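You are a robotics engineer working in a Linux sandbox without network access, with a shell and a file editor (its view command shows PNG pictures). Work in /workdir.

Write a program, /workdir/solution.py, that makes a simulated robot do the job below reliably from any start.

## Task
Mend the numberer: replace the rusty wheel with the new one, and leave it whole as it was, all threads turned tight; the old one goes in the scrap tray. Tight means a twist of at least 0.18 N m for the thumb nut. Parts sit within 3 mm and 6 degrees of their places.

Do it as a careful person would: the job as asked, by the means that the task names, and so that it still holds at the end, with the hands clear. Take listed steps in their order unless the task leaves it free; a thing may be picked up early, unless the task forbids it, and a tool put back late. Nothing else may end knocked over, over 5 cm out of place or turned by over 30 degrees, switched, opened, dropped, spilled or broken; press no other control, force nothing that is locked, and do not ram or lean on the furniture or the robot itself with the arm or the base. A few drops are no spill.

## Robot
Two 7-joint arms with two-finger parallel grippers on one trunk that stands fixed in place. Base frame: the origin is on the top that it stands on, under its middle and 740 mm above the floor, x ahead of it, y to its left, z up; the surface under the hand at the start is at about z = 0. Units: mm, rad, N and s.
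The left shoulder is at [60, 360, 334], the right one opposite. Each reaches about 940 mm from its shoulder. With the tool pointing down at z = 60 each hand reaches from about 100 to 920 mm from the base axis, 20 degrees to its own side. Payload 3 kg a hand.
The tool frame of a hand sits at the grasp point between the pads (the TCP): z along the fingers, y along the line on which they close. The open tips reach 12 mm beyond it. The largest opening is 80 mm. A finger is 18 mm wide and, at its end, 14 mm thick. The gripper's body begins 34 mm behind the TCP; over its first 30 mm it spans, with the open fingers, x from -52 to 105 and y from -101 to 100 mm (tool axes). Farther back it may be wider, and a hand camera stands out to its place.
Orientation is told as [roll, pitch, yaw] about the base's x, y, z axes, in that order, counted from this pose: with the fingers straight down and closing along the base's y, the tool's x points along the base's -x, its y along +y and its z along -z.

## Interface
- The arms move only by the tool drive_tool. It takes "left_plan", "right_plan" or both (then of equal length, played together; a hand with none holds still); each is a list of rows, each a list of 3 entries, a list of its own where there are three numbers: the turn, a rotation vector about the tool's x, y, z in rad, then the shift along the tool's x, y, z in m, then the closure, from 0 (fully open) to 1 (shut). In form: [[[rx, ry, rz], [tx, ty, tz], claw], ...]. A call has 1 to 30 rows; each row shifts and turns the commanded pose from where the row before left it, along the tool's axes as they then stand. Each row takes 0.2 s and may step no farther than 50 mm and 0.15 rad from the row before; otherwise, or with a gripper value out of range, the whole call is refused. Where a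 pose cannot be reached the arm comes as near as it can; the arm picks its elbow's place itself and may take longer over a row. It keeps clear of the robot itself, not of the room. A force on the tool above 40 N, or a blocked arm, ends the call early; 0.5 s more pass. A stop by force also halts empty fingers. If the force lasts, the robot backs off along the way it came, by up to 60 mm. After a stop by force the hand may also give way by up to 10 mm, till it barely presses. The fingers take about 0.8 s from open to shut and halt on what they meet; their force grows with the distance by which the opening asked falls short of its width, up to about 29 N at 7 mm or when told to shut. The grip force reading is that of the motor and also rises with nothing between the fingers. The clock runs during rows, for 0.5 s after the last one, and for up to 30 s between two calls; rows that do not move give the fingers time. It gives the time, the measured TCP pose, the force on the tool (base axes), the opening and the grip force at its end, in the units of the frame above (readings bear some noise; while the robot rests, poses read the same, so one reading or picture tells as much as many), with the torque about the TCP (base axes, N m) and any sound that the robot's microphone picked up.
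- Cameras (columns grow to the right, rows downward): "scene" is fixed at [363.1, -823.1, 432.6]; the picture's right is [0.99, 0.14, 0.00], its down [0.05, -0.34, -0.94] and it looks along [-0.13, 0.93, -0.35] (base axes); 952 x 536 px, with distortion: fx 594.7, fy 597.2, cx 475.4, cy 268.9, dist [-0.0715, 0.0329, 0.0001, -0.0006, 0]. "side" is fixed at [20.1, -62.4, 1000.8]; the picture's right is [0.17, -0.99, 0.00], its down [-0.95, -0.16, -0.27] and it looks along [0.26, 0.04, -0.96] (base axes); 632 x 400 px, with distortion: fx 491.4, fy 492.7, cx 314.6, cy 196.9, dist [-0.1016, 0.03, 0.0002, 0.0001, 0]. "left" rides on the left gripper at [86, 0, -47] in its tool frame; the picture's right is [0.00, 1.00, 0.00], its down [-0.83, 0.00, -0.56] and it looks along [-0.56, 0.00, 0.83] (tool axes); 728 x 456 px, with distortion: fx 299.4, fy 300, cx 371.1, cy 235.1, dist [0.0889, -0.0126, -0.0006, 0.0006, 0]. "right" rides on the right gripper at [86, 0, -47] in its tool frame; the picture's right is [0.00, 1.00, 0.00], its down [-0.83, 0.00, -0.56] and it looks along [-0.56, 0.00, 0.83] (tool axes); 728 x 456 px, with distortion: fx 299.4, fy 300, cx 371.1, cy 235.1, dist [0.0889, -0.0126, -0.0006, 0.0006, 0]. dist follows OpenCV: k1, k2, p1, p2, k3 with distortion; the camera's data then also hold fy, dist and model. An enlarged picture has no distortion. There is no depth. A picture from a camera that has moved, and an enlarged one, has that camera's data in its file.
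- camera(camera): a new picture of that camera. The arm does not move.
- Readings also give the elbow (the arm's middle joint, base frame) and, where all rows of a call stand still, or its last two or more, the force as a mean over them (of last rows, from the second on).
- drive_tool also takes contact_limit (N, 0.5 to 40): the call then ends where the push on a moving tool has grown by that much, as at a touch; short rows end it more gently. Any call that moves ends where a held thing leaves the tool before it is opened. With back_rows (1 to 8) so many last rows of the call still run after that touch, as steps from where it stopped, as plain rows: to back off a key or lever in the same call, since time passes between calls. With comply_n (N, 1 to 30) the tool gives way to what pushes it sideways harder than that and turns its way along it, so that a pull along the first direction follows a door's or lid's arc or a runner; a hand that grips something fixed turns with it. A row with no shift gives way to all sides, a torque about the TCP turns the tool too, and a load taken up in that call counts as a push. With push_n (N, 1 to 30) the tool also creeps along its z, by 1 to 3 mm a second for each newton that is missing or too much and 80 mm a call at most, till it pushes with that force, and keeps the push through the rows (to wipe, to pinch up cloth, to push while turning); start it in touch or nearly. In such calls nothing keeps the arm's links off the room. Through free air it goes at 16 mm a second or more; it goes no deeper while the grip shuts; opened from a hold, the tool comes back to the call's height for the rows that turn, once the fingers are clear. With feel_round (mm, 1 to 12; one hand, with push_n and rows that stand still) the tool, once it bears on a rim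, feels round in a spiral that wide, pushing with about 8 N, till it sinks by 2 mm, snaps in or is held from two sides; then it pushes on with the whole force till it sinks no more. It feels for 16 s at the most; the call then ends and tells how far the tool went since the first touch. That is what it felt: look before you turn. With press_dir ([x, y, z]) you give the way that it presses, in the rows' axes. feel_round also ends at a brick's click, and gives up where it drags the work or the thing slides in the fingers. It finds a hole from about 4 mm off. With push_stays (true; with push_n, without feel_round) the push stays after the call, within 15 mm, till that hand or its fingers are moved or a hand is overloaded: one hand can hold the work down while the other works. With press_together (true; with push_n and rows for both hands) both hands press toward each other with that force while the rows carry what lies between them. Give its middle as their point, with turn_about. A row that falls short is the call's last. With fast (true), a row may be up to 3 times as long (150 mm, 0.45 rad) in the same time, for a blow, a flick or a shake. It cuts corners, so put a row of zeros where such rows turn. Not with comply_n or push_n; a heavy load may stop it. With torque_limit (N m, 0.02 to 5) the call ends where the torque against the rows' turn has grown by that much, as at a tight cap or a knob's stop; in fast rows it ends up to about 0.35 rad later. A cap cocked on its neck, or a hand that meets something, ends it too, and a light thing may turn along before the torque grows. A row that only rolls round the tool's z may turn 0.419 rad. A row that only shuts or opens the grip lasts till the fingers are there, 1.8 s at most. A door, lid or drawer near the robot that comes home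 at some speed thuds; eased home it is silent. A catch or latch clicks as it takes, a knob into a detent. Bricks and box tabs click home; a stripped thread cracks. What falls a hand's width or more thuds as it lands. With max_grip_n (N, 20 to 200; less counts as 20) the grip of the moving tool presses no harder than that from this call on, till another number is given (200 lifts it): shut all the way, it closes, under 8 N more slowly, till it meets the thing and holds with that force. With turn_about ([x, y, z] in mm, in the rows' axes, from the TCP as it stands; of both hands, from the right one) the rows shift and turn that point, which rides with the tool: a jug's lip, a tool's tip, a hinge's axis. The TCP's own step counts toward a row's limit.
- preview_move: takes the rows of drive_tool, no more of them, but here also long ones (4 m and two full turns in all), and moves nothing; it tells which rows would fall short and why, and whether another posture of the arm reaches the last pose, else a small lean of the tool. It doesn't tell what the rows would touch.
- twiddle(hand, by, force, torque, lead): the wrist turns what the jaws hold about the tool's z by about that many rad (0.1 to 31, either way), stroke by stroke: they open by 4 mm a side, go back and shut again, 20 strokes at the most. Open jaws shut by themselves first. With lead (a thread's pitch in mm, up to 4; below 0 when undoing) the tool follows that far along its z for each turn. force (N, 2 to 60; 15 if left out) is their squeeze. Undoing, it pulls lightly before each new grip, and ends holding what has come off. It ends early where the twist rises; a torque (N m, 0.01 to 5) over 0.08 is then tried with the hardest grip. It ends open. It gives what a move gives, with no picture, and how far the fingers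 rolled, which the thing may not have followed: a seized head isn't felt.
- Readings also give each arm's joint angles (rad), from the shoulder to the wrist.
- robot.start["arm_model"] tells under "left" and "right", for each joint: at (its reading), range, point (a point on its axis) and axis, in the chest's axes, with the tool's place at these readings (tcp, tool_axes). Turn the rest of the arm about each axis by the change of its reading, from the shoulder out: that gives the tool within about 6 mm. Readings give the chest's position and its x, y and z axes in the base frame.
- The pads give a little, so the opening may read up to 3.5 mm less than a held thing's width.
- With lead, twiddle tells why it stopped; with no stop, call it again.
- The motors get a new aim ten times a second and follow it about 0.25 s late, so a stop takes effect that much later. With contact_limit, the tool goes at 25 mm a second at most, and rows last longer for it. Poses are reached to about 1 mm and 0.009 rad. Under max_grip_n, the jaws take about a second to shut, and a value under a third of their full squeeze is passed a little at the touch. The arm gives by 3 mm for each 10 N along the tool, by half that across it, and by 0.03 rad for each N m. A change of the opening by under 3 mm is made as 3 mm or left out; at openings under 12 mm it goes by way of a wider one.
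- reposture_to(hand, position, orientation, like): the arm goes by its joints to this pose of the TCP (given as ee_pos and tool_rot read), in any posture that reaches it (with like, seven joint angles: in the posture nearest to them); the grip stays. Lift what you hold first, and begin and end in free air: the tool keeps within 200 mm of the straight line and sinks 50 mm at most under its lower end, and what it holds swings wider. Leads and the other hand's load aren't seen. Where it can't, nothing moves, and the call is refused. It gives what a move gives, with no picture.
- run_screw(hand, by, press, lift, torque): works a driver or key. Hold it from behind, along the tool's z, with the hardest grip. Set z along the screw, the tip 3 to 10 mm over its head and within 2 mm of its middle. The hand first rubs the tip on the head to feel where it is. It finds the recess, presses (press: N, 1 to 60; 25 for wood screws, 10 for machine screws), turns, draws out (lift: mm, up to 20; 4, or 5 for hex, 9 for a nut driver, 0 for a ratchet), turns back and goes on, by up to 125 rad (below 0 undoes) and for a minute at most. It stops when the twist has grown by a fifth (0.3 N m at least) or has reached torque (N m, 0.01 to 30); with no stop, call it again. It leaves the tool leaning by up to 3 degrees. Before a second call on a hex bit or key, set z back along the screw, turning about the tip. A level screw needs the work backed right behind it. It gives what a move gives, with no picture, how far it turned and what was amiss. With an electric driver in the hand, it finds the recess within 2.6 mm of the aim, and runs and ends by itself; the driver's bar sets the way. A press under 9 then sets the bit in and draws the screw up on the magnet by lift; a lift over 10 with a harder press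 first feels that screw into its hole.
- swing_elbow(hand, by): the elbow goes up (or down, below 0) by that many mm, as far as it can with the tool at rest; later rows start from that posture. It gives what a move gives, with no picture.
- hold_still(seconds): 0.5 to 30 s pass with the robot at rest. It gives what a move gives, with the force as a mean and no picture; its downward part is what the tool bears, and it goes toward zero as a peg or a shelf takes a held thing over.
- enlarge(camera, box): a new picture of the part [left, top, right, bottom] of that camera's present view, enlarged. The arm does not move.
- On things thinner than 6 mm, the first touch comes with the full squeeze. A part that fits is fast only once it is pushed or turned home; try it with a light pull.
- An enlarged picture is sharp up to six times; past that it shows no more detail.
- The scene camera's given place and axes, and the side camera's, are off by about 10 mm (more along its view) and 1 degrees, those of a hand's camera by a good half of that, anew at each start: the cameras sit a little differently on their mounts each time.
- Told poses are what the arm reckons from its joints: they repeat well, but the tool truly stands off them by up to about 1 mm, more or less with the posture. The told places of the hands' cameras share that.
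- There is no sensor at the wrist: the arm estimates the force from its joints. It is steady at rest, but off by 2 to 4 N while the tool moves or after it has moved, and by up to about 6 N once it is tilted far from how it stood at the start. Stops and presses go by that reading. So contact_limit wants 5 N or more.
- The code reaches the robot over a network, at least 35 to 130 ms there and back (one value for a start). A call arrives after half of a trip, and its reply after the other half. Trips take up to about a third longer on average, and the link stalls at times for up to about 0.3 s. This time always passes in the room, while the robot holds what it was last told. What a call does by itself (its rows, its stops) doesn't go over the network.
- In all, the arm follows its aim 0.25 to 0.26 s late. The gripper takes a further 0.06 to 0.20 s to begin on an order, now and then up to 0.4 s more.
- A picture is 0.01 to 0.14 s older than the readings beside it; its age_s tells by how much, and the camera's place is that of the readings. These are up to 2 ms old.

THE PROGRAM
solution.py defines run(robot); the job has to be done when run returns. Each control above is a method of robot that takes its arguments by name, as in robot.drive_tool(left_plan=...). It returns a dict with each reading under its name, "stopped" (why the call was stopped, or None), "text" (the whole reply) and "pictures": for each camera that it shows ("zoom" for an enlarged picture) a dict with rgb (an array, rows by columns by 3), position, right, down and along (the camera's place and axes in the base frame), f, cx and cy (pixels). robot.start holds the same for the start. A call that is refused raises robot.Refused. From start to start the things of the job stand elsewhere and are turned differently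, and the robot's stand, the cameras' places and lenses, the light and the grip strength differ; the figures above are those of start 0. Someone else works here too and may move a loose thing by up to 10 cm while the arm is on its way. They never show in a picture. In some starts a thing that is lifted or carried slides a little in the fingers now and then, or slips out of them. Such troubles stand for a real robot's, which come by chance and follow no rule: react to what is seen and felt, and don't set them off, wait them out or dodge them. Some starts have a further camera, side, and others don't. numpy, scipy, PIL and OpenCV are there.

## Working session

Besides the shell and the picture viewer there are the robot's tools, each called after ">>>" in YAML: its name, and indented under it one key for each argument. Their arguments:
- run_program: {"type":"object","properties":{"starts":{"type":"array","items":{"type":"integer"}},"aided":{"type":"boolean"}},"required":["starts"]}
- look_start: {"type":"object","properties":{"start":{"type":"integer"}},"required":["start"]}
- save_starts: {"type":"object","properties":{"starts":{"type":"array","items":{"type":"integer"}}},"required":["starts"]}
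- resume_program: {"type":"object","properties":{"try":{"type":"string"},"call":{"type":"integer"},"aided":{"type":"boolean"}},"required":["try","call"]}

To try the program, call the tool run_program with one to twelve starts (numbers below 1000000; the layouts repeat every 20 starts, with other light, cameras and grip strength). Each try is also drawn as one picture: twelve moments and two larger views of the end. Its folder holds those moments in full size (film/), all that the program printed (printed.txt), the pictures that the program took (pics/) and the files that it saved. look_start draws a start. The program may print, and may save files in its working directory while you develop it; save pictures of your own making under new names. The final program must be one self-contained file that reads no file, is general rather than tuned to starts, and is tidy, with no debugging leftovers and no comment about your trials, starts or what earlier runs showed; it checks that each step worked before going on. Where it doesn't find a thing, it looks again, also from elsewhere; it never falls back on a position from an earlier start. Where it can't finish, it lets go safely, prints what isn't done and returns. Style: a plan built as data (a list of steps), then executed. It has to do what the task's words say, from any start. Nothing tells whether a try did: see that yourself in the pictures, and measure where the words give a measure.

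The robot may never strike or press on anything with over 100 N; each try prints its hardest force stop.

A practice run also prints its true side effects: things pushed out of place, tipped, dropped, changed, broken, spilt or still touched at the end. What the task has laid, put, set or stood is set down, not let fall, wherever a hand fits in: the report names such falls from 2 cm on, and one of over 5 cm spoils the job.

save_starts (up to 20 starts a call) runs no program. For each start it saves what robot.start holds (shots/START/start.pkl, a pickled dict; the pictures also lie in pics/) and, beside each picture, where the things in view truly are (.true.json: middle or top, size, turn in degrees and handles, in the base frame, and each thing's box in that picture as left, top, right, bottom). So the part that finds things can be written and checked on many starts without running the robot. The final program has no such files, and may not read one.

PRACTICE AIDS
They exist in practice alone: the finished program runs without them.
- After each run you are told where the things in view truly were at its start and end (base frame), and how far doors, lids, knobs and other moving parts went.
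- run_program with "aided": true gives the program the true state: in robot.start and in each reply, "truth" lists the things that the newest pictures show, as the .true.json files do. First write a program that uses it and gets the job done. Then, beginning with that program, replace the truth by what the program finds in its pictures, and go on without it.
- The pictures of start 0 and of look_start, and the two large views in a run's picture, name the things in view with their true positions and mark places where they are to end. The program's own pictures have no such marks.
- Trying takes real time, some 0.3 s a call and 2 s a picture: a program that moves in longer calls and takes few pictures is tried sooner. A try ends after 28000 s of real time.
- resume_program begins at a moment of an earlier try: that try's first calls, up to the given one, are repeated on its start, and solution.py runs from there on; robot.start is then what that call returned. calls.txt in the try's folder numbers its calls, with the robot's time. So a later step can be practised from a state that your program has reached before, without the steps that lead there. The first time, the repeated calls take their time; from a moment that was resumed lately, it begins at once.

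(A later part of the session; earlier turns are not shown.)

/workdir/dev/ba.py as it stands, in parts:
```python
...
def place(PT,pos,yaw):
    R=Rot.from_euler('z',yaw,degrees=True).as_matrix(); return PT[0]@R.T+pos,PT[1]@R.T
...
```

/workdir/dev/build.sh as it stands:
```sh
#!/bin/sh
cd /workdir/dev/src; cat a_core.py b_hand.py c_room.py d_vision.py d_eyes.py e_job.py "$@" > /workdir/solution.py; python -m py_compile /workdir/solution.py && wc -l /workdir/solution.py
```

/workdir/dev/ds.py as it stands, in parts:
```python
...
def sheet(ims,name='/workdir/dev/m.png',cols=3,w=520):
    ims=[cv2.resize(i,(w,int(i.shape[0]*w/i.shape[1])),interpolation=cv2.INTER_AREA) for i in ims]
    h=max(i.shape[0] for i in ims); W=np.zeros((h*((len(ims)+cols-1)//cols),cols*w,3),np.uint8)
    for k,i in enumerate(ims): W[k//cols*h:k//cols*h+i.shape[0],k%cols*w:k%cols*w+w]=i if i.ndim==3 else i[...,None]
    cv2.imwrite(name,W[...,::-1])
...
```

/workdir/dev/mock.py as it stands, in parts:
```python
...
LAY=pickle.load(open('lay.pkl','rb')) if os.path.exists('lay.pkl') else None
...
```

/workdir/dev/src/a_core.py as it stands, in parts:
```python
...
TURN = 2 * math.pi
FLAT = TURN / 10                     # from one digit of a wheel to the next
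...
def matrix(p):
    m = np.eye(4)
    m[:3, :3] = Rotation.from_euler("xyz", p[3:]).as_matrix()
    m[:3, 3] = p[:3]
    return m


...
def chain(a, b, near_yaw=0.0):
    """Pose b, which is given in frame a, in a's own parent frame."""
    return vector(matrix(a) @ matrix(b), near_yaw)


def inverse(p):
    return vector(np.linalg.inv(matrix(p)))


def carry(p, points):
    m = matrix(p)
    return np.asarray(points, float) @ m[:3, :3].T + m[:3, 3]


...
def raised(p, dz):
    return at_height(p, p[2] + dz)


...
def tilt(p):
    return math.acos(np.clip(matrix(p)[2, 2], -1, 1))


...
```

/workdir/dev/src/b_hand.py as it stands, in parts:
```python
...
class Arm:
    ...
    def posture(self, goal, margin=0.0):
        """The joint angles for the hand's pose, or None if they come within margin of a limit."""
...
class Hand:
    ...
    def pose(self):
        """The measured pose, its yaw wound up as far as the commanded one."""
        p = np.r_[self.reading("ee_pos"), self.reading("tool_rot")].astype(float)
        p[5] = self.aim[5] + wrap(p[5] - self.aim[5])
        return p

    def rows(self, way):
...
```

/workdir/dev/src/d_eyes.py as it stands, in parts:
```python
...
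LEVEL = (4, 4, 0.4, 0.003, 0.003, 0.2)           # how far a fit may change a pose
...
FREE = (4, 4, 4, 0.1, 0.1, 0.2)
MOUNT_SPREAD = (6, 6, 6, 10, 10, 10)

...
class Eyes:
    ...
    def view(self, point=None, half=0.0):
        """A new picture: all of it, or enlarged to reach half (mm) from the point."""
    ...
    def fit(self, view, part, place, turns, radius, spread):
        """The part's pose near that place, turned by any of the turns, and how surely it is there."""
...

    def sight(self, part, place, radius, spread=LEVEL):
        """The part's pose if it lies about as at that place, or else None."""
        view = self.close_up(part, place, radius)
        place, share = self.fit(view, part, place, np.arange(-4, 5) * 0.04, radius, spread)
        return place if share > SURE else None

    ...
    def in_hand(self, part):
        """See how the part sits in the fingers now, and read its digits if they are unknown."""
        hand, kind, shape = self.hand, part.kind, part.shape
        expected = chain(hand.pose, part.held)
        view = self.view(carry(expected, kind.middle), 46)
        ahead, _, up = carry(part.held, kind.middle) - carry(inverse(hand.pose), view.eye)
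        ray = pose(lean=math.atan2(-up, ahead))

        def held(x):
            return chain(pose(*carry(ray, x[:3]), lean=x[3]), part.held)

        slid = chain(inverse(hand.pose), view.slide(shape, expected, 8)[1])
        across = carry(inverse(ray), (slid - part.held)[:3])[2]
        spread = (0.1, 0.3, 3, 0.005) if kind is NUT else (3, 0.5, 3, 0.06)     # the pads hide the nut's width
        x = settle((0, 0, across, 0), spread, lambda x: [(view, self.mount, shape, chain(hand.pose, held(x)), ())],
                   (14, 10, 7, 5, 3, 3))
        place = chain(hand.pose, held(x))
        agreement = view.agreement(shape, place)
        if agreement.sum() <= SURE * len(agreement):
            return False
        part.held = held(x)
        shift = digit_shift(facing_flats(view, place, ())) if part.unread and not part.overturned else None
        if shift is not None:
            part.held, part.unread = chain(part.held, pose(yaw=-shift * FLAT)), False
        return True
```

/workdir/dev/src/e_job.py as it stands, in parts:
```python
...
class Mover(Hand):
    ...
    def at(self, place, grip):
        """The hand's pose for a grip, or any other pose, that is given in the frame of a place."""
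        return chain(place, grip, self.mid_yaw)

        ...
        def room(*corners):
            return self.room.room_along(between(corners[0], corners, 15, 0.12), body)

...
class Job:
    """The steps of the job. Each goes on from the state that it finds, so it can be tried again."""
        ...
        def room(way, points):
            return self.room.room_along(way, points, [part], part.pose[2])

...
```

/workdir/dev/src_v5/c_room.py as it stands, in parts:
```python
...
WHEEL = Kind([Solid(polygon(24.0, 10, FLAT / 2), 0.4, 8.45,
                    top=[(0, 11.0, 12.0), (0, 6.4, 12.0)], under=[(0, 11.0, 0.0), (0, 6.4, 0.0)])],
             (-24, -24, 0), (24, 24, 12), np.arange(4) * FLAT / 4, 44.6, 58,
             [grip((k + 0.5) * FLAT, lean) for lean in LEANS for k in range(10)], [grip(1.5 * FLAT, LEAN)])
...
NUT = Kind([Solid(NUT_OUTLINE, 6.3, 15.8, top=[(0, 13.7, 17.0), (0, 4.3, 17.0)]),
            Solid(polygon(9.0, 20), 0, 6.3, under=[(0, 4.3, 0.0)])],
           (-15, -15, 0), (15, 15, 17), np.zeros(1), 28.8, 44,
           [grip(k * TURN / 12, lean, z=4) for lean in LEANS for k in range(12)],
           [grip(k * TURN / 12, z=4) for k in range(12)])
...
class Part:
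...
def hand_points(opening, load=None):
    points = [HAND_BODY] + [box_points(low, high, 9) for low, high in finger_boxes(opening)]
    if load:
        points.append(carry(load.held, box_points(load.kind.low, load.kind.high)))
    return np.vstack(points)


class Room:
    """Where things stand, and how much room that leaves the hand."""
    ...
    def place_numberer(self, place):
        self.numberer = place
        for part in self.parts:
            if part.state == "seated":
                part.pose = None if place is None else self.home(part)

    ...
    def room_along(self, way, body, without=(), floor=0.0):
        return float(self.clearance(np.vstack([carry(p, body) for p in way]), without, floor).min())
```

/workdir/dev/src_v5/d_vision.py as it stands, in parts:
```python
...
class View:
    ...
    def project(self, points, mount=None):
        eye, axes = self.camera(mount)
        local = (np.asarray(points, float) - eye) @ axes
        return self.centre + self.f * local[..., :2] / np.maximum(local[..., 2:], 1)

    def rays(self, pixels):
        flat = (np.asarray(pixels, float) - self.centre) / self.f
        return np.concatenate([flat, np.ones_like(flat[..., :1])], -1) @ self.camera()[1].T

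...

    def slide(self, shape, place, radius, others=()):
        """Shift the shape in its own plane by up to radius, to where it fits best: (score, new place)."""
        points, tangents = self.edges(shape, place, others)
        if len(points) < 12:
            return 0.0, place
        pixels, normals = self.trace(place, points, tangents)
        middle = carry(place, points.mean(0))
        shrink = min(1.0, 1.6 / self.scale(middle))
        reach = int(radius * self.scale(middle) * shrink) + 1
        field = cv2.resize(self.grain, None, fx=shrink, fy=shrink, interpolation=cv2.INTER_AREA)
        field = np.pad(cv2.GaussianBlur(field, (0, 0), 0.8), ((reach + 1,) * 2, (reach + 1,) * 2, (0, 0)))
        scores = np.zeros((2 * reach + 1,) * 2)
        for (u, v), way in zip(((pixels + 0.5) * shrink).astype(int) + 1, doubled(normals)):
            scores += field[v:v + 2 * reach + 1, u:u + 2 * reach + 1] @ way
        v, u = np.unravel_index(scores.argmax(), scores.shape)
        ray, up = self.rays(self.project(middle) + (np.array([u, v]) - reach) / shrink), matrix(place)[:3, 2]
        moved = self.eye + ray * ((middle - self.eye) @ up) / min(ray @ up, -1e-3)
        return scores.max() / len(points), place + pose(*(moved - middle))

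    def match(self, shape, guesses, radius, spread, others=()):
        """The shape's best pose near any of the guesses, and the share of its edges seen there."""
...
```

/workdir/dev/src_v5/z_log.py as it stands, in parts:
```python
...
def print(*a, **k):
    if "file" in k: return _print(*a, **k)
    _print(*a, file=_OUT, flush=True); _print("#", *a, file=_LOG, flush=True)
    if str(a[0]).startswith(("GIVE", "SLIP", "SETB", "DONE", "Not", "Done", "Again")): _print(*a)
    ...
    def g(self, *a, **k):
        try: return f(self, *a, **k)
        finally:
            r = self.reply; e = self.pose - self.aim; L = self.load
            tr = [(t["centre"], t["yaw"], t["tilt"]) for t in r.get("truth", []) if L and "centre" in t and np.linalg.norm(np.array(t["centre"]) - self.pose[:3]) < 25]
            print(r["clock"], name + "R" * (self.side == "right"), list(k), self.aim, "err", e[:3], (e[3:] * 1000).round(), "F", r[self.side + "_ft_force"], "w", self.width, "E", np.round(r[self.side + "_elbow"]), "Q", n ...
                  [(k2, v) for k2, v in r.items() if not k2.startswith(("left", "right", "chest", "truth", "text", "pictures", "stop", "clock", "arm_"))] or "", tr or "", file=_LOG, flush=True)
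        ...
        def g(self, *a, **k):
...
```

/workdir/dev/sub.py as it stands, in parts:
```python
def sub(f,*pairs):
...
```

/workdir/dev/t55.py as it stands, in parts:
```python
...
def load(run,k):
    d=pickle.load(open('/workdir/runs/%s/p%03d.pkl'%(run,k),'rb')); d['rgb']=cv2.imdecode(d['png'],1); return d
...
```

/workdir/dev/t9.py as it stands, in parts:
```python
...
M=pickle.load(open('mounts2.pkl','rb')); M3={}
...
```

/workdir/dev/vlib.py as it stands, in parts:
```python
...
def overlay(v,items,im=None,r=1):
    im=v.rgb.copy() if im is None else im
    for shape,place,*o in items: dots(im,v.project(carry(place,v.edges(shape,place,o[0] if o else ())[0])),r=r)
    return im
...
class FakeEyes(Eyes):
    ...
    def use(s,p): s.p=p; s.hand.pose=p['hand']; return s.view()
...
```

View /workdir/dev/m.png

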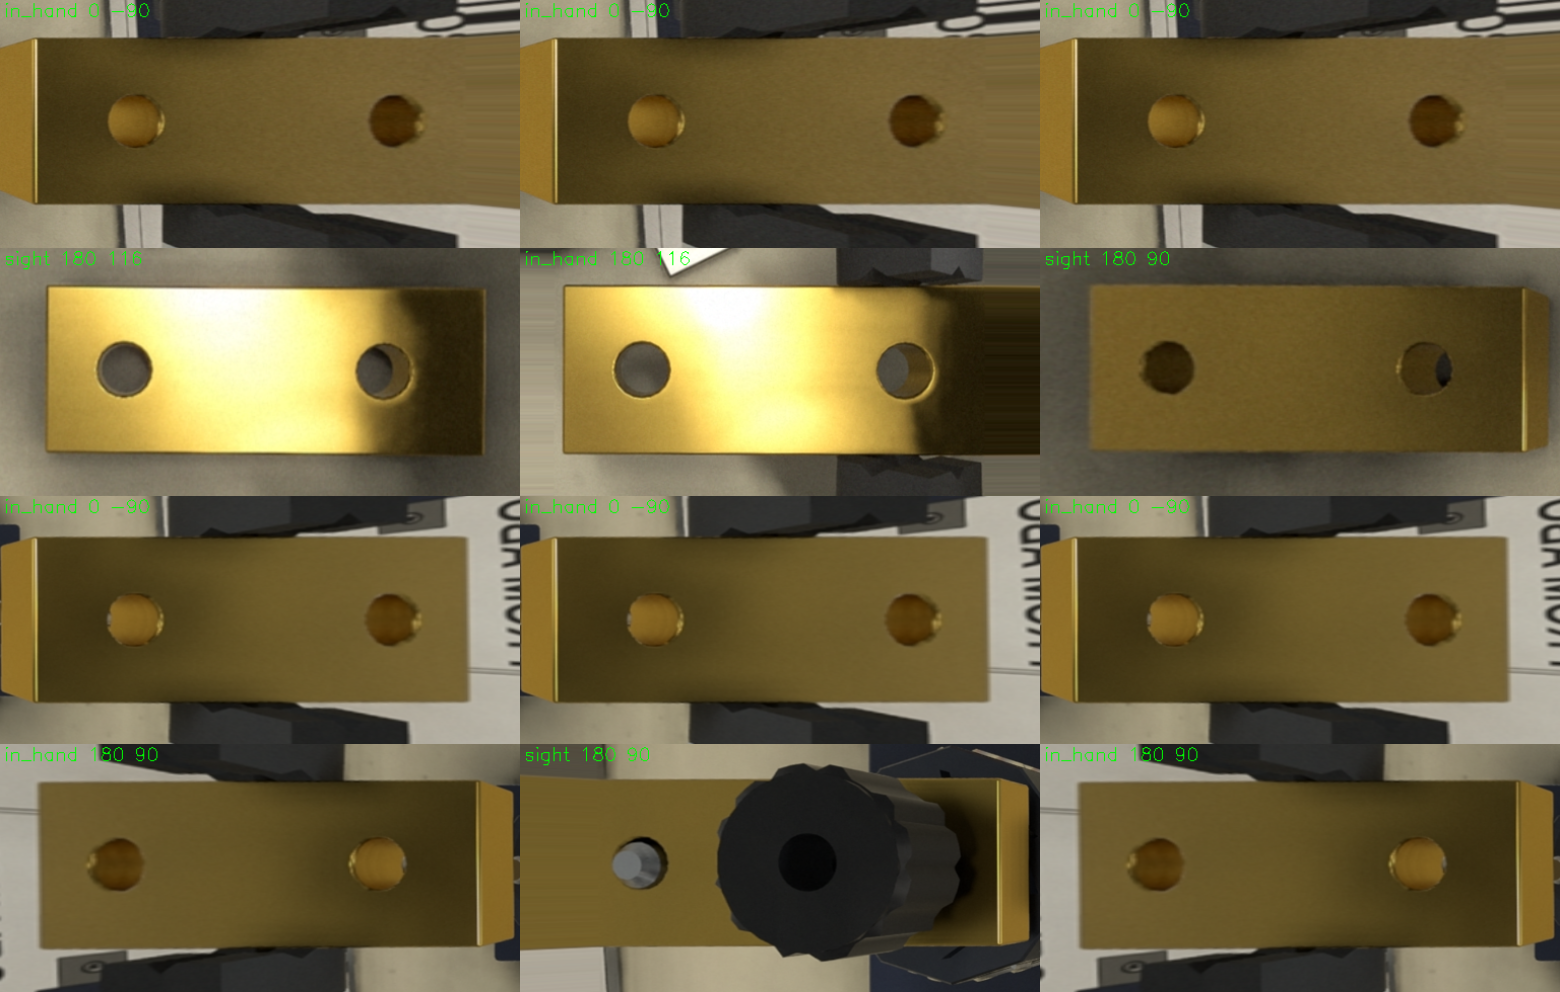

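```bash
cd /workdir/dev; cat > t53.py <<'E'
from mock import *
J=[]
for k in (19,12,0,10,11,3,7):
    job=Job(Robot); R=job.room; R.place_numberer(LAY[k]['N']); R.leaflet=LAY[k]['leaflet']; R.tray=LAY[k]['tray']
    for p in (job.nut,job.bridge): p.state='lost'
    job.helper.arm.limits[3,1]=3.04; J.append(job)
def marg(h,p):
    j=h.arm.posture(p)
    if j is None: return -1,9
    m=np.minimum(j-h.arm.limits[:,0],h.arm.limits[:,1]-j); m[3]=9; return m.min(),j[3]
B44,B58=hand_points(44),hand_points(58); rows=[]
for x,y,z,lean,yaw in itertools.product((350,365,380),(-20,20),(260,280),(-0.9,-0.6),(0.1,0,-.1)):
    H=pose(x,y,z,roll=-math.pi/2,lean=lean,yaw=yaw); job=J[0]; M=[marg(job.hand,H)]; ways=[]
    for kind in (WHEEL,NUT):
        held=inverse(kind.grips[0]); g=kind.grips[0]; across=kind.grips[0][5]+(math.pi/2 if kind is NUT else 2*FLAT)
        P=chain(chain(H,held),pose(z=kind.high[2],roll=math.pi,yaw=across+g[5]))
        ways+=[job.helper.at(chain(P,pose(z=z)),g) for z in (60,0)]
    M+=[marg(job.helper,raised(w,dz)) for w in ways for dz in (0,70,140,210,290)]; M=np.array(M)
    r=[round(min(j.room.room_along([H],B44),j.room.room_along(ways,B58))) for j in J]
    if min(r)>10: rows.append((round(M[1:,1].max(),2),x,y,z,lean,yaw,round(M[:,0].min(),2),round(M[0,1],2),r))
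for r in sorted(rows)[:16]+[r for r in rows if r[1:6]==(350,-20,260,-.6,0)]: print(*r)
E
OMP_NUM_THREADS=1 python t53.py 2>/dev/null
```

```text
2.75 365 20 260 -0.9 0.1 0.74 2.8 [13, 28, 58, 49, 50, 46, 49]
2.75 365 20 280 -0.9 0.1 0.74 2.81 [23, 38, 77, 68, 68, 66, 68]
2.78 365 -20 280 -0.9 0.1 0.64 2.74 [19, 44, 76, 67, 83, 67, 67]
2.78 380 20 280 -0.9 0 0.75 2.73 [30, 16, 79, 70, 66, 65, 70]
2.78 380 20 280 -0.6 0 0.75 2.73 [17, 17, 80, 72, 83, 74, 72]
2.79 350 20 280 -0.9 0.1 0.72 2.85 [36, 50, 73, 65, 73, 70, 65]
2.79 350 20 280 -0.6 0.1 0.72 2.85 [23, 52, 77, 73, 97, 73, 73]
2.8 350 20 260 -0.9 0.1 0.71 2.84 [26, 40, 53, 45, 57, 53, 45]
2.8 350 20 260 -0.6 0.1 0.71 2.84 [13, 42, 58, 53, 84, 54, 53]
2.82 365 20 280 -0.9 0 0.71 2.77 [43, 29, 74, 65, 70, 68, 65]
2.82 365 20 280 -0.6 0 0.71 2.77 [30, 30, 79, 72, 91, 73, 72]
2.82 380 -20 260 -0.9 0 0.79 2.66 [16, 14, 61, 52, 64, 45, 52]
2.82 380 -20 280 -0.9 0 0.8 2.67 [26, 24, 79, 70, 80, 65, 70]
2.82 380 -20 280 -0.6 0 0.8 2.67 [13, 25, 80, 72, 87, 82, 72]
2.83 350 -20 260 -0.9 0.1 0.61 2.77 [22, 46, 53, 45, 75, 55, 45]
2.83 350 -20 280 -0.9 0.1 0.61 2.78 [32, 56, 73, 64, 89, 72, 64]
2.91 350 -20 260 -0.6 0 0.75 2.73 [29, 40, 55, 56, 64, 80, 56]
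```

```bash
cd /workdir/dev; python - <<'E'
from sub import sub
sub('d_vision.py',
('''    def slide(self, shape, place, radius, others=()):
        """Shift the shape in its own plane by up to radius, to where it fits best: (score, new place)."""''',
'''    def slide(self, shape, place, radius, others=(), up=(0, 0, 1)):
        """Shift the shape by up to radius, square to up, to where it fits best: (score, new place)."""'''),
('''        ray, up = self.rays(self.project(middle) + (np.array([u, v]) - reach) / shrink), matrix(place)[:3, 2]
''','''        ray = self.rays(self.project(middle) + (np.array([u, v]) - reach) / shrink)
'''))
sub('d_eyes.py',
('view.slide(shape, expected, 8)[1])','view.slide(shape, expected, 8, up=matrix(expected)[:3, 2])[1])'),
('''MOUNT_SPREAD = ''','''TIPPED = (4, 4, 4, 0.2, 0.2, 0.2)
TIPS = [(roll, 0) for roll in (0.3, 0.6, 1.0, math.pi / 2, 2.1, 2.5, 2.85)] + [(0, 0.25), (0, 0.5)]
MOUNT_SPREAD = '''),
('''    def sight(self''','''    def fit_tipped(self, view, part, place, radius):
        """The pose of a part that leans on something or stands on its edge, and how surely it is there."""
        shape, covers = part.kind.shape, self.covers([part], -0.5)
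        points, middle = np.vstack([solid.points for solid in shape]), carry(place, part.kind.middle)
        fits = []
        for roll, lean in TIPS:
            guess = chain(pose(roll=roll, lean=lean), pose(*-part.kind.middle))
            height = place[2] - carry(guess, points)[:, 2].min()
            guesses = [chain(pose(*middle[:2], height, yaw=yaw), guess) for yaw in np.arange(0, TURN, 0.15)]
            fits.append(view.match(shape, guesses, radius, TIPPED, covers))
        return max(fits, key=lambda fit: fit[1])

    def sight(self'''))
E
cat > t59.py <<'E'
from vlib import *
ims=[]
for run,k,kind,guess in (('037_start72',52,WHEEL,(306,-258)),('037_start72',53,WHEEL,(313,-258)),('037_start72',55,WHEEL,(303,-258)),('037_start66',46,WHEEL,(90,201)),('037_start66',54,WHEEL,(90,192)),('037_start66',50,WHEEL,(400,-315))):
    p=load('/workdir/runs/%s/p%03d.pkl'%(run,k)); part=Part('x',kind,None,'lost'); E=FakeEyes(Room([part]),p['mount']); E.rust_limit=.3; v=E.use(p); t=time.time()
    a=E.fit(v,part,pose(*guess),kind.yaws,25,LEVEL); q,s=E.fit_tipped(v,part,pose(*guess),25)
    print(run,k,round(a[1],2),round(s,2),carry(q,kind.middle),round(math.degrees(tilt(q))),'%.1fs'%(time.time()-t)); ims.append(overlay(v,[(kind.shape,q)],r=1.5))
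sheet(ims)
E
OMP_NUM_THREADS=1 python t59.py
```

```text
037_start72 52 0.6 0.91 [ 312.52 -255.48   11.6 ] 16 2.7s
037_start72 53 0.32 0.8 [ 311.91 -254.31   12.04] 16 2.7s
037_start72 55 0.43 0.94 [ 312.07 -255.01   12.18] 16 3.0s
037_start66 46 0.16 0.72 [110.62 188.35  24.53] 87 3.2s
037_start66 54 0.19 0.92 [107.92 187.68  21.29] 89 3.1s
037_start66 50 0.92 0.93 [ 410.65 -324.01    7.88] 0 2.7s
```

View /workdir/dev/m.png

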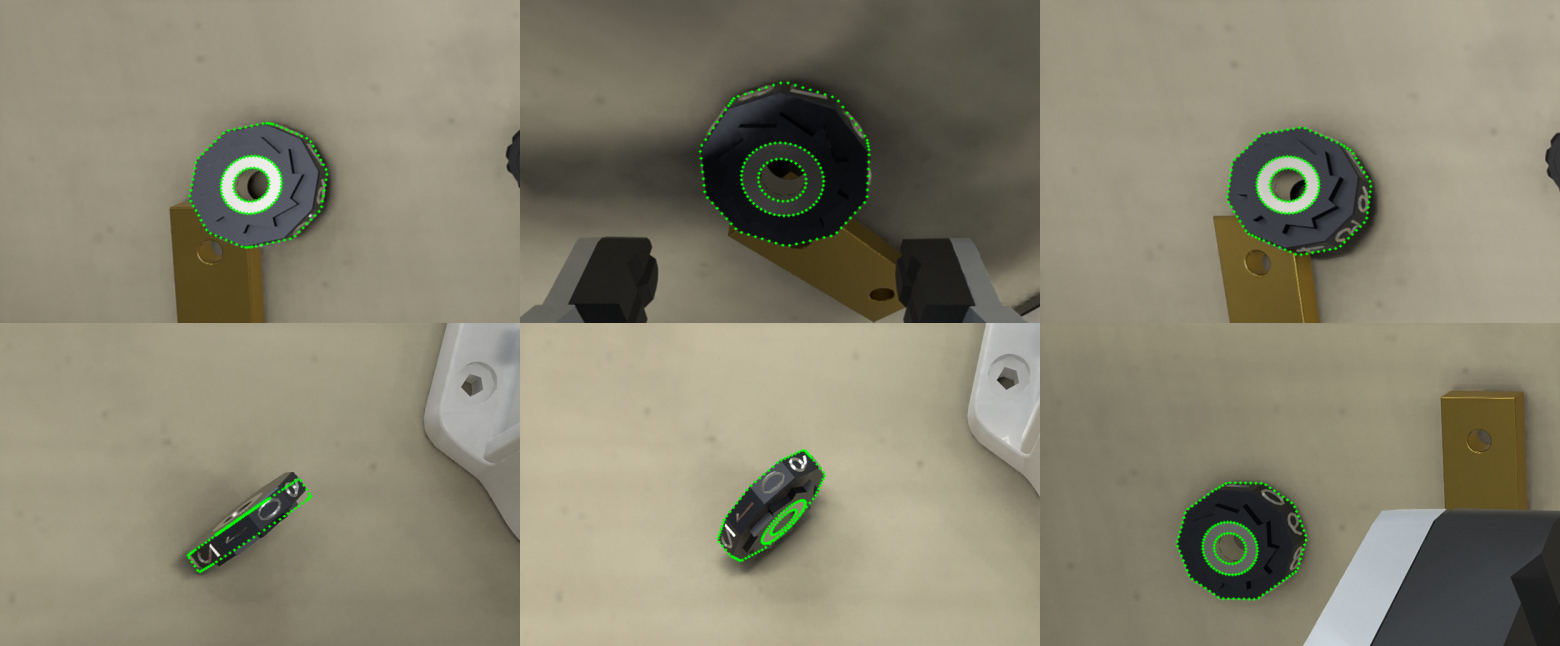

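```bash
cd /workdir/dev; cat build.sh; wc -l src/*; cat src/a_core.py src/b_hand.py src/c_room.py
```

```text
#!/bin/sh
cd /workdir/dev/src; cat a_core.py b_hand.py c_room.py d_vision.py d_eyes.py e_job.py "$@" > /workdir/solution.py; python -m py_compile /workdir/solution.py && wc -l /workdir/solution.py
  101 src/a_core.py
  173 src/b_hand.py
  252 src/c_room.py
  296 src/d_eyes.py
   41 src/d_true_eyes.py
  187 src/d_vision.py
  597 src/e_job.py
  180 src/e_job0.py
    4 src/x_elbow.py
    9 src/x_glyph.py
   19 src/x_probe.py
    7 src/x_survey.py
    9 src/y_drop.py
   10 src/y_flip.py
   62 src/z_log.py
 1947 total
"""Mend the numberer: swap its rusty wheel for the new one and scrap the old one.

The left hand does the work and the looking; the right one helps to turn over a part that has
fallen on its back. A pose is (x, y, z, roll, lean, yaw) in mm and rad.
A hand's frame is upright when the fingers point down: they close along y, the camera is at -x.
A part's frame lies on its underside, in the middle of the hole that goes on the spindle.
"""
import contextlib
import copy
import itertools
import math
import re
from dataclasses import dataclass

import cv2
import numpy as np
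from scipy.optimize import least_squares
from scipy.spatial.transform import Rotation

TURN = 2 * math.pi
FLAT = TURN / 10                     # from one digit of a wheel to the next
TOOL = np.diag([-1.0, 1.0, -1.0])    # the robot's tool axes in the hand's frame


class Setback(Exception):
    """A step went wrong in a way that another attempt may put right."""


class Blocked(Setback):
    """The hand has met something where nothing was known to be."""


class GiveUp(Exception):
    """The job cannot be finished."""


# ---------------------------------------------------------------- geometry

def pose(x=0.0, y=0.0, z=0.0, roll=0.0, lean=0.0, yaw=0.0):
    return np.array([x, y, z, roll, lean, yaw], float)


def matrix(p):
    m = np.eye(4)
    m[:3, :3] = Rotation.from_euler("xyz", p[3:]).as_matrix()
    m[:3, 3] = p[:3]
    return m


def wrap(angle, period=TURN):
    return (angle + period / 2) % period - period / 2


def vector(m, near_yaw=0.0):
    p = np.r_[m[:3, 3], Rotation.from_matrix(m[:3, :3]).as_euler("xyz")]
    p[5] = near_yaw + wrap(p[5] - near_yaw)
    return p


def chain(a, b, near_yaw=0.0):
    """Pose b, which is given in frame a, in a's own parent frame."""
    return vector(matrix(a) @ matrix(b), near_yaw)


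def inverse(p):
    return vector(np.linalg.inv(matrix(p)))


def carry(p, points):
    m = matrix(p)
    return np.asarray(points, float) @ m[:3, :3].T + m[:3, 3]


def at_height(p, z):
    return np.r_[p[:2], z, p[3:]]


def raised(p, dz):
    return at_height(p, p[2] + dz)


def apart(a, b):
    return float(np.linalg.norm(np.asarray(a)[:2] - np.asarray(b)[:2]))


def tilt(p):
    return math.acos(np.clip(matrix(p)[2, 2], -1, 1))


def between(start, goals, step, turn):
    """Evenly spaced poses from start through the goals, without start itself."""
    way = []
    for goal in goals:
        change = goal - start
        n = max(1, math.ceil(np.linalg.norm(change[:3]) / step),
                math.ceil(np.linalg.norm(change[3:]) / turn))
        way += [start + change * (i + 1) / n for i in range(n)]
        start = goal
    return way


# ---------------------------------------------------------------- the arms

class Arm:
    """The postures of an arm that keep its elbow on top, and so away from the wall."""

    def __init__(self, start, side):
        model, chest = start["arm_model"][side], np.array(start["chest axes"])
        self.zero, self.limits = np.array(model["at"]), np.array(model["range"])
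        self.swivel = 0.0 if side == "left" else -0.25       # turns the right shoulder out of the way
        self.limits[5, 0] = 0.1      # a straight wrist would make the elbow swing out
        self.limits[3, 1] -= 0.08 * (side == "right")        # and so would a fully folded right arm
        self.points = model["point"] @ chest + start["chest position"]
        self.axes = model["axis"] @ chest / np.linalg.norm(model["axis"], axis=1)[:, None]
        self.tcp = model["tcp"] @ chest + start["chest position"]
        self.hand_axes = Rotation.from_matrix((model["tool_axes"] @ chest).T @ TOOL).as_matrix()

    def links(self, joints):
        """Each joint's point and axis, and the hand's place and axes."""
        turn, shift, points, axes = np.eye(3), np.zeros(3), [], []
        for point, axis, angle in zip(self.points, self.axes, joints - self.zero):
            points.append(turn @ point + shift)
            axes.append(turn @ axis)
            turn = turn @ cv2.Rodrigues(axis * angle)[0]
            shift = points[-1] - turn @ point
        return np.array(points), np.array(axes), turn @ self.tcp + shift, turn @ self.hand_axes

    def posture(self, goal, margin=0.0):
        """The joint angles for the hand's pose, or None if they come within margin of a limit."""
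        x, y, _ = carry(goal, (0, 0, 200)) - self.points[0]
        bearing, sense = math.atan2(y, x), np.sign(self.axes[0, 2])
        joints = np.array([sense * bearing, 0.3, self.swivel, 2.2, 0, 1.2, sense * (bearing - goal[5])])
        wanted = matrix(goal)[:3, :3]
        for _ in range(20):
            points, axes, tcp, hand_axes = self.links(joints)
            miss = np.r_[goal[:3] - tcp, 300 * cv2.Rodrigues(wanted @ hand_axes.T)[0][:, 0]]
            if np.linalg.norm(miss) < 1:
                inside = np.minimum(joints - self.limits[:, 0], self.limits[:, 1] - joints)
                inside[3] = min(4 * inside[3], joints[3] - 0.6)     # the elbow may fold nearly all the way
                return joints if inside.min() > margin else None
            slopes = np.c_[np.cross(axes, tcp - points), 300 * axes].T * [1, 1, 0, 1, 1, 1, 1]
            step = np.linalg.lstsq(slopes, miss, rcond=None)[0]
            joints = joints + step / max(1, 2 * np.abs(step).max())
        return None


class Hand:
    """Moves one arm to poses in the base frame and keeps track of its commanded pose."""

    def __init__(self, robot, side):
        self.robot, self.side, self.reply = robot, side, robot.start
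        self.arm = Arm(robot.start, side)
        self.aim = pose()
        self.aim = self.pose
        self.opening = 80.0
        self.load = None
        self.barred = []             # poses that the hand has failed to reach

    def reading(self, name):
        return self.reply[f"{self.side}_{name}"]

    @property
    def width(self):
        return self.reading("width")

    @property
    def pose(self):
        """The measured pose, its yaw wound up as far as the commanded one."""
        p = np.r_[self.reading("ee_pos"), self.reading("tool_rot")].astype(float)
        p[5] = self.aim[5] + wrap(p[5] - self.aim[5])
        return p

    def rows(self, way):
        rows, before = [], matrix(self.aim)
        for p in way:
            step = np.linalg.inv(before) @ matrix(p)
            turn = TOOL @ Rotation.from_matrix(step[:3, :3]).as_rotvec()
            rows.append([turn.tolist(), (TOOL @ step[:3, 3] / 1000).tolist(), 1 - self.opening / 80])
            before = matrix(p)
        return {f"{self.side}_plan": rows}

    def check_load(self):
        if self.load and self.width < self.load.kind.width - 8:
            raise Setback(f"the {self.load.name} has left the fingers")

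    def check_arrival(self, goal, stop):
        off = self.pose - goal
        if stop or np.linalg.norm(off[:3]) > 4 or np.linalg.norm(off[3:]) > 0.04:
            self.barred.append(goal)
            self.aim = self.pose
            raise Setback("a move was stopped" if stop else "a move fell short")

    def drive(self, way, **options):
        """Play the way, and return why it was stopped, if it was."""
        for i in range(0, len(way), 30):
            piece, start = way[i:i + 30], self.aim
            self.reply = self.robot.drive_tool(**self.rows(piece), **options)
            stop, self.aim = self.reply["stopped"], piece[-1]
            if stop:
                line = np.array([start] + between(start, piece, 0.1, 0.002))
                self.aim = line[np.linalg.norm(line[:, :3] - self.pose[:3], axis=1).argmin()]
                if "row's line" not in stop:
                    self.aim = self.pose
            self.check_load()
            if stop:
                return stop
        return None

    def move(self, *goals, step=30):
        """Go through the goals in straight lines."""
        if not all(np.allclose(goal, self.aim) for goal in goals):
            self.check_arrival(goals[-1], self.drive(between(self.aim, goals, step, 0.13)))

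    def reposture(self, goal):
        """Go to a goal close by, joint by joint, ending with the elbow on top."""
        joints = self.arm.posture(goal)
        if joints is None:
            raise Setback("a pose is out of reach")
        try:
            self.reply = self.robot.reposture_to(hand=self.side, position=goal[:3].tolist(),
                                                 orientation=wrap(goal[3:]).tolist(), like=joints.tolist())
        except self.robot.Refused:
            self.barred.append(goal)
            raise
        self.aim = goal
        if self.reply["stopped"]:
            self.aim = self.pose
        self.check_load()
        self.check_arrival(goal, self.reply["stopped"])

    def glide(self, goal):
        """Go to a goal in a nearly straight line, with the elbow on top all the way."""
        for p in between(self.aim, [goal], 80, 0.4):
            self.reposture(p)

    def touch(self, goal, force):
        """Go slowly toward the goal until a touch, and return how far short of it that was."""
        self.drive(between(self.aim, [goal], 2, 0.13), contact_limit=force)
        return np.linalg.norm(self.pose[:3] - goal[:3])

    def lower(self, z, force=7):
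        """Go straight down to z or to a touch, and return the height reached."""
        self.touch(at_height(self.aim, z), force)
        return self.pose[2]

    def press(self, way, **options):
        """Play the way while pressing down lightly, and return the height reached."""
        down = TOOL @ matrix(self.aim)[:3, :3].T @ [0, 0, -1.0]
        self.drive(way, push_n=8, press_dir=down.tolist(), **options)
        self.aim = self.pose
        return self.aim[2]

    def rise(self, z):
        """Go straight up from whatever the hand bears on."""
        self.drive(between(self.aim, [at_height(self.aim, z)], 10, 0.13))
        self.aim = self.pose

    def feel(self, radius):
        """Feel round on a rim for the way down, and return the height reached."""
        return self.press([self.aim] * 2, feel_round=radius)

    def jaws(self, opening):
        self.opening = min(opening, 80)
        self.drive([self.aim] * 2)
        return self.width

    def twiddle(self, **options):
        wrist = self.reading("joint angles")[6]
        self.reply = self.robot.twiddle(hand=self.side, **options)
        self.aim = self.aim + pose(yaw=self.reading("joint angles")[6] - wrist)
        self.aim, self.opening = self.pose, self.width
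        return self.reply["stopped"] or ""


# ---------------------------------------------------------------- shapes

def polygon(radius, corners, turn=0.0):
    angles = turn + np.arange(corners) * TURN / corners
    return radius * np.c_[np.cos(angles), np.sin(angles)]


def rectangle(x0, x1, y0, y1):
    return np.array([[x0, y0], [x1, y0], [x1, y1], [x0, y1]], float)


class Solid:
    """A convex prism with circles (x, radius, z) on its top and on its underside."""

    def __init__(self, outline, low, high, top=(), under=(), creases=False, spacing=2.0):
        sides = np.roll(outline, -1, 0) - outline
        lengths = np.linalg.norm(sides, axis=1)
        along = np.c_[sides / lengths[:, None], 0 * lengths]
        outward = np.cross(along, [0, 0, 1])
        self.normals = np.vstack([[0, 0, -1], [0, 0, 1], outward])
        self.offsets = np.r_[-low, high, (outward[:, :2] * outline).sum(1)]
        self.creases = creases

        def spread(length):
            n = max(1, round(length / spacing))
            return (np.arange(n) + 0.5) / n

        edges = []                   # point, direction, the two faces that meet there
        for i, (corner, side) in enumerate(zip(outline, sides)):
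            for face, z in enumerate((low, high)):
                edges += [[*(corner + t * side), z, *along[i], face, i + 2] for t in spread(lengths[i])]
            before = (i - 1) % len(outline)
            edges += [[*corner, low + t * (high - low), 0, 0, 1, before + 2, i + 2] for t in spread(high - low)]
        for face, circles in enumerate((under, top)):
            for x, r, z in circles:
                edges += [[x + r * math.cos(a), r * math.sin(a), z, -math.sin(a), math.cos(a), 0, face, -1]
                          for a in TURN * spread(1.5 * TURN * r)]
        edges = np.array(edges)
        self.points, self.tangents, self.faces = edges[:, :3], edges[:, 3:6], edges[:, 6:].astype(int)

    def mirrored(self, height):
        """The solid as it stands when its part, of that height, lies on its back."""
        other, down = copy.copy(self), [1, 1, -1]
        other.points, other.tangents = self.points * down + [0, 0, height], self.tangents * down
        other.normals, other.offsets = self.normals * down, self.offsets - self.normals[:, 2] * height
        return other

    def edges(self, eye):
        facing = np.r_[self.normals @ eye > self.offsets, False][self.faces]
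        shown = facing.any(1) if self.creases else facing[:, 0] != facing[:, 1]
        return self.points[shown], self.tangents[shown]

    def hides(self, points, eye):
        room = self.offsets - points @ self.normals.T
        rate = (eye - points) @ self.normals.T
        share = room / np.where(np.abs(rate) < 1e-9, 1e-9, rate)
        enter = np.where(rate < 0, share, 0).max(1)
        leave = np.where(rate >= 0, share, 1).min(1)
        return (leave - np.maximum(enter, 0)) * np.linalg.norm(eye - points, axis=1) > 0.5


def block(low, high, margin=0.0):
    """A box that serves only to hide what lies behind it."""
    (x0, y0, z0), (x1, y1, z1) = np.subtract(low, margin), np.add(high, margin)
    return Solid(rectangle(x0, x1, y0, y1), z0, z1, spacing=1000)


def box_points(low, high, spacing=12):
    """Points on the faces of a box."""
    axes = [np.linspace(a, b, 1 + math.ceil((b - a) / spacing)) for a, b in zip(low, high)]
    grid = np.stack(np.meshgrid(*axes), -1).reshape(-1, 3)
    return grid[((grid == low) | (grid == high)).any(1)]


def box_distance(place, low, high, points):
    m = matrix(place)
    local = m[:3, :3].T @ (points - m[:3, 3]).T
    outside = np.maximum(np.c_[list(low)] - local, local - np.c_[list(high)])
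    return np.sqrt((np.maximum(outside, 0) ** 2).sum(0)) + np.minimum(outside.max(0), 0)


# ---------------------------------------------------------------- the parts and the room

WHEEL_COUNT = 5
WHEEL_HEIGHT = 12.0
BASE_TOP = 17.5
STACK_FOOT = 30.0
BRIDGE_SEAT = 91.0
NUT_SEAT = 100.0
THREAD_START = 108.6                 # where the nut rests before it is turned
STUD_TIP = 111.0
POST = 46.0                          # from the spindle to the bridge's other support
PITCH = 1.25
TRAY_FLOOR = 4.0
LEAFLET_SLOPE = math.pi / 3
LEAFLET_SIZE = (310.0, 424.0)
LEAN = 0.66                          # lets the palm pass beside the stud


def grip(yaw, lean=0.0, x=0.0, z=0.0):
    """The hand's pose in a part's frame, with the finger tips just above z."""
    height = z + 1.8 + 12 * math.cos(lean) + 7.9 * abs(math.sin(lean))
    return chain(pose(x, yaw=yaw), pose(4.5 * lean, z=height, lean=lean))


@dataclass(eq=False)
class Kind:
    shape: list
    low: tuple                       # corners of the bounding box
    high: tuple
    yaws: np.ndarray                 # the turns in which it looks different
    width: float                     # between the pads
    opening: float
    grips: list
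    seat_grips: list                 # those that suit the work on the spindle

    @property
    def middle(self):
        return np.add(self.low, self.high) / 2

    def lying(self, overturned):
        return [solid.mirrored(self.high[2]) for solid in self.shape] if overturned else self.shape


LEANS = (0.0, 0.2, 0.35, 0.5, LEAN, -0.25)
BRIDGE_OUTLINE = rectangle(-17.9, 59.8, -14.9, 14.9)
NUT_OUTLINE = polygon(14.95, 24)
WHEEL = Kind([Solid(polygon(24.0, 10, FLAT / 2), 0.4, 8.45,
                    top=[(0, 11.0, 12.0), (0, 6.4, 12.0)], under=[(0, 11.0, 0.0), (0, 6.4, 0.0)])],
             (-24, -24, 0), (24, 24, 12), np.arange(4) * FLAT / 4, 44.6, 58,
             [grip((k + 0.5) * FLAT, lean) for lean in LEANS for k in range(10)], [grip(1.5 * FLAT, LEAN)])
BRIDGE = Kind([Solid(BRIDGE_OUTLINE, 0, 9, creases=True,
                     top=[(0, 4.5, 9.0), (POST, 4.5, 9.0)], under=[(0, 4.5, 0.0), (POST, 4.5, 0.0)])],
              (-18, -15, 0), (60, 15, 9), np.arange(36) * math.pi / 36, 29.6, 44,
              [grip(yaw, lean, x) for lean in LEANS for x in (21, 4, 38) for yaw in (0, math.pi)], [grip(0, x=21)])
NUT = Kind([Solid(NUT_OUTLINE, 6.3, 15.8, top=[(0, 13.7, 17.0), (0, 4.3, 17.0)]),
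            Solid(polygon(9.0, 20), 0, 6.3, under=[(0, 4.3, 0.0)])],
           (-15, -15, 0), (15, 15, 17), np.zeros(1), 28.8, 44,
           [grip(k * TURN / 12, lean, z=4) for lean in LEANS for k in range(12)],
           [grip(k * TURN / 12, z=4) for k in range(12)])
BASE_SHAPE = [Solid(rectangle(-39.7, 74.7, -49.7, 49.7), 3.7, BASE_TOP, spacing=4)]
NUMBERER_SHAPE = BASE_SHAPE + [Solid(BRIDGE_OUTLINE, BRIDGE_SEAT, NUT_SEAT),
                               Solid(NUT_OUTLINE, NUT_SEAT + 6.3, NUT_SEAT + 15.8)]
TRAY_SHAPE = [Solid(rectangle(-68.5, 68.5, -53.5, 53.5), 0, 32, spacing=6)]


@dataclass(eq=False)
class Part:
    name: str
    kind: Kind
    seat: np.ndarray                 # its place in the numberer's frame
    state: str = "seated"            # seated, askew (on the spindle), held, loose, lost or scrapped
    pose: np.ndarray = None          # in the base frame, when last seen
    held: np.ndarray = None          # in the hand's frame
    rusty: bool = False
    unread: bool = False             # it is not known which digit faces where
    overturned: bool = False         # it lies on its back; its frame is then on its top

    @property
    def shape(self):
        return self.kind.lying(self.overturned)

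    @property
    def good_grips(self):
        """The grips that suit its next step: leaning for the tray, upright to read it or turn it over."""
        if self.rusty or self.unread or self.overturned:
            return [g for g in self.kind.grips if abs(g[4] - LEAN * self.rusty) < 0.1]
        return self.kind.seat_grips

    def turned(self, place, angle):
        """That pose, turned about the upright line through the part's middle."""
        middle = carry(place, self.kind.middle)
        return chain(pose(*middle, yaw=angle), place - pose(*middle), place[5])


FIXTURES = [((-90, -60, 0), (90, 60, 110)), ((-25, -25, 0), (25, 25, 900)),          # the trunk
            *(((-100, y - 80, 0), (130, y + 80, 140)) for y in (-360, 360)),         # the arms' feet
            *(((0, y - 58, 0), (118, y + 58, 400)) for y in (-360, 360))]
HAND_BODY = np.vstack([box_points(*corners) for corners in (
    ((-19, -101, 34), (19, 101, 50), 12),        # palm
    ((-27, -102, 50), (27, 102, 105), 20),
    ((28, -17, 34), (52, 17, 82), 12),           # block opposite the camera
    ((-101, -20, 40), (-80, 20, 60), 12),        # camera
    ((-110, -20, 60), (-72, 20, 85), 14),
    ((-72, -8, 62), (-27, 8, 95), 14),
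    ((-70, -70, 105), (70, 70, 165), 30),        # wrist
    ((-45, -45, 190), (45, 45, 290), 45))])


def finger_boxes(opening):
    return [((-half, y, low), (half, y + thick, high))
            for half, thick, low, high in ((9, 14, -12, 10), (11, 26, 10, 34))
            for y in (opening / 2, -opening / 2 - thick)]


def hand_points(opening, load=None):
    points = [HAND_BODY] + [box_points(low, high, 9) for low, high in finger_boxes(opening)]
    if load:
        points.append(carry(load.held, box_points(load.kind.low, load.kind.high)))
    return np.vstack(points)


class Room:
    """Where things stand, and how much room that leaves the hand."""

    def __init__(self, parts):
        self.parts = parts
        self.numberer = self.tray = self.leaflet = None

    def home(self, part):
        return chain(self.numberer, part.seat)

    def place_numberer(self, place):
        self.numberer = place
        for part in self.parts:
            if part.state == "seated":
                part.pose = None if place is None else self.home(part)

    def boxes(self, without=(), floor=0.0):
        """What stands higher than the floor, each as (place, low corner, high corner)."""
        boxes = [(p.pose, p.kind.low, p.kind.high) for p in self.parts
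                 if p.state not in ("held", "lost") and p.pose is not None and p not in without]
        if self.numberer is not None:
            boxes += [(self.numberer, (-40, -68, 0), (75, 68, 5)),
                      (self.numberer, (-40, -50, 0), (75, 50, BASE_TOP)),
                      (self.numberer, (-26, -26, 0), (58, 26, STACK_FOOT)),
                      (self.numberer, (-6, -6, 0), (6, 6, STUD_TIP)),
                      (self.numberer, (POST - 6, -6, 0), (POST + 6, 6, 103))]
        if self.tray is not None and "tray" not in without:
            boxes += [(self.tray, (-70, y - 3, 0), (70, y + 3, 32)) for y in (-52, 52)]
            boxes += [(self.tray, (x - 3, -55, 0), (x + 3, 55, 32)) for x in (-67, 67)]
            boxes.append((self.tray, (-70, -55, 0), (70, 55, TRAY_FLOOR)))
        boxes = [(place, low, high) for place, low, high in boxes if place[2] + high[2] > floor + 1]
        if self.leaflet is not None:
            boxes.append(self.leaflet)
        return boxes + [(pose(), *corners) for corners in (*FIXTURES, *self.walls())]

    def walls(self):
        """What stands round the bench: ahead behind the leaflet, and at both ends."""
        ahead = 630 if self.leaflet is None else max(630, self.leaflet[0][0] + 200)
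        left, right = (500, -575) if self.numberer is None else self.numberer[1] + [575, -600]
        return [((ahead, -900, 0), (990, 900, 900)),
                ((-300, left, 0), (990, 900, 900)), ((-300, -900, 0), (990, right, 900))]

    def clearance(self, points, without=(), floor=0.0):
        """The distance from each of the points to the nearest thing in the room."""
        return np.min([box_distance(*box, points) for box in self.boxes(without, floor)], axis=0)

    def room_along(self, way, body, without=(), floor=0.0):
        return float(self.clearance(np.vstack([carry(p, body) for p in way]), without, floor).min())
```

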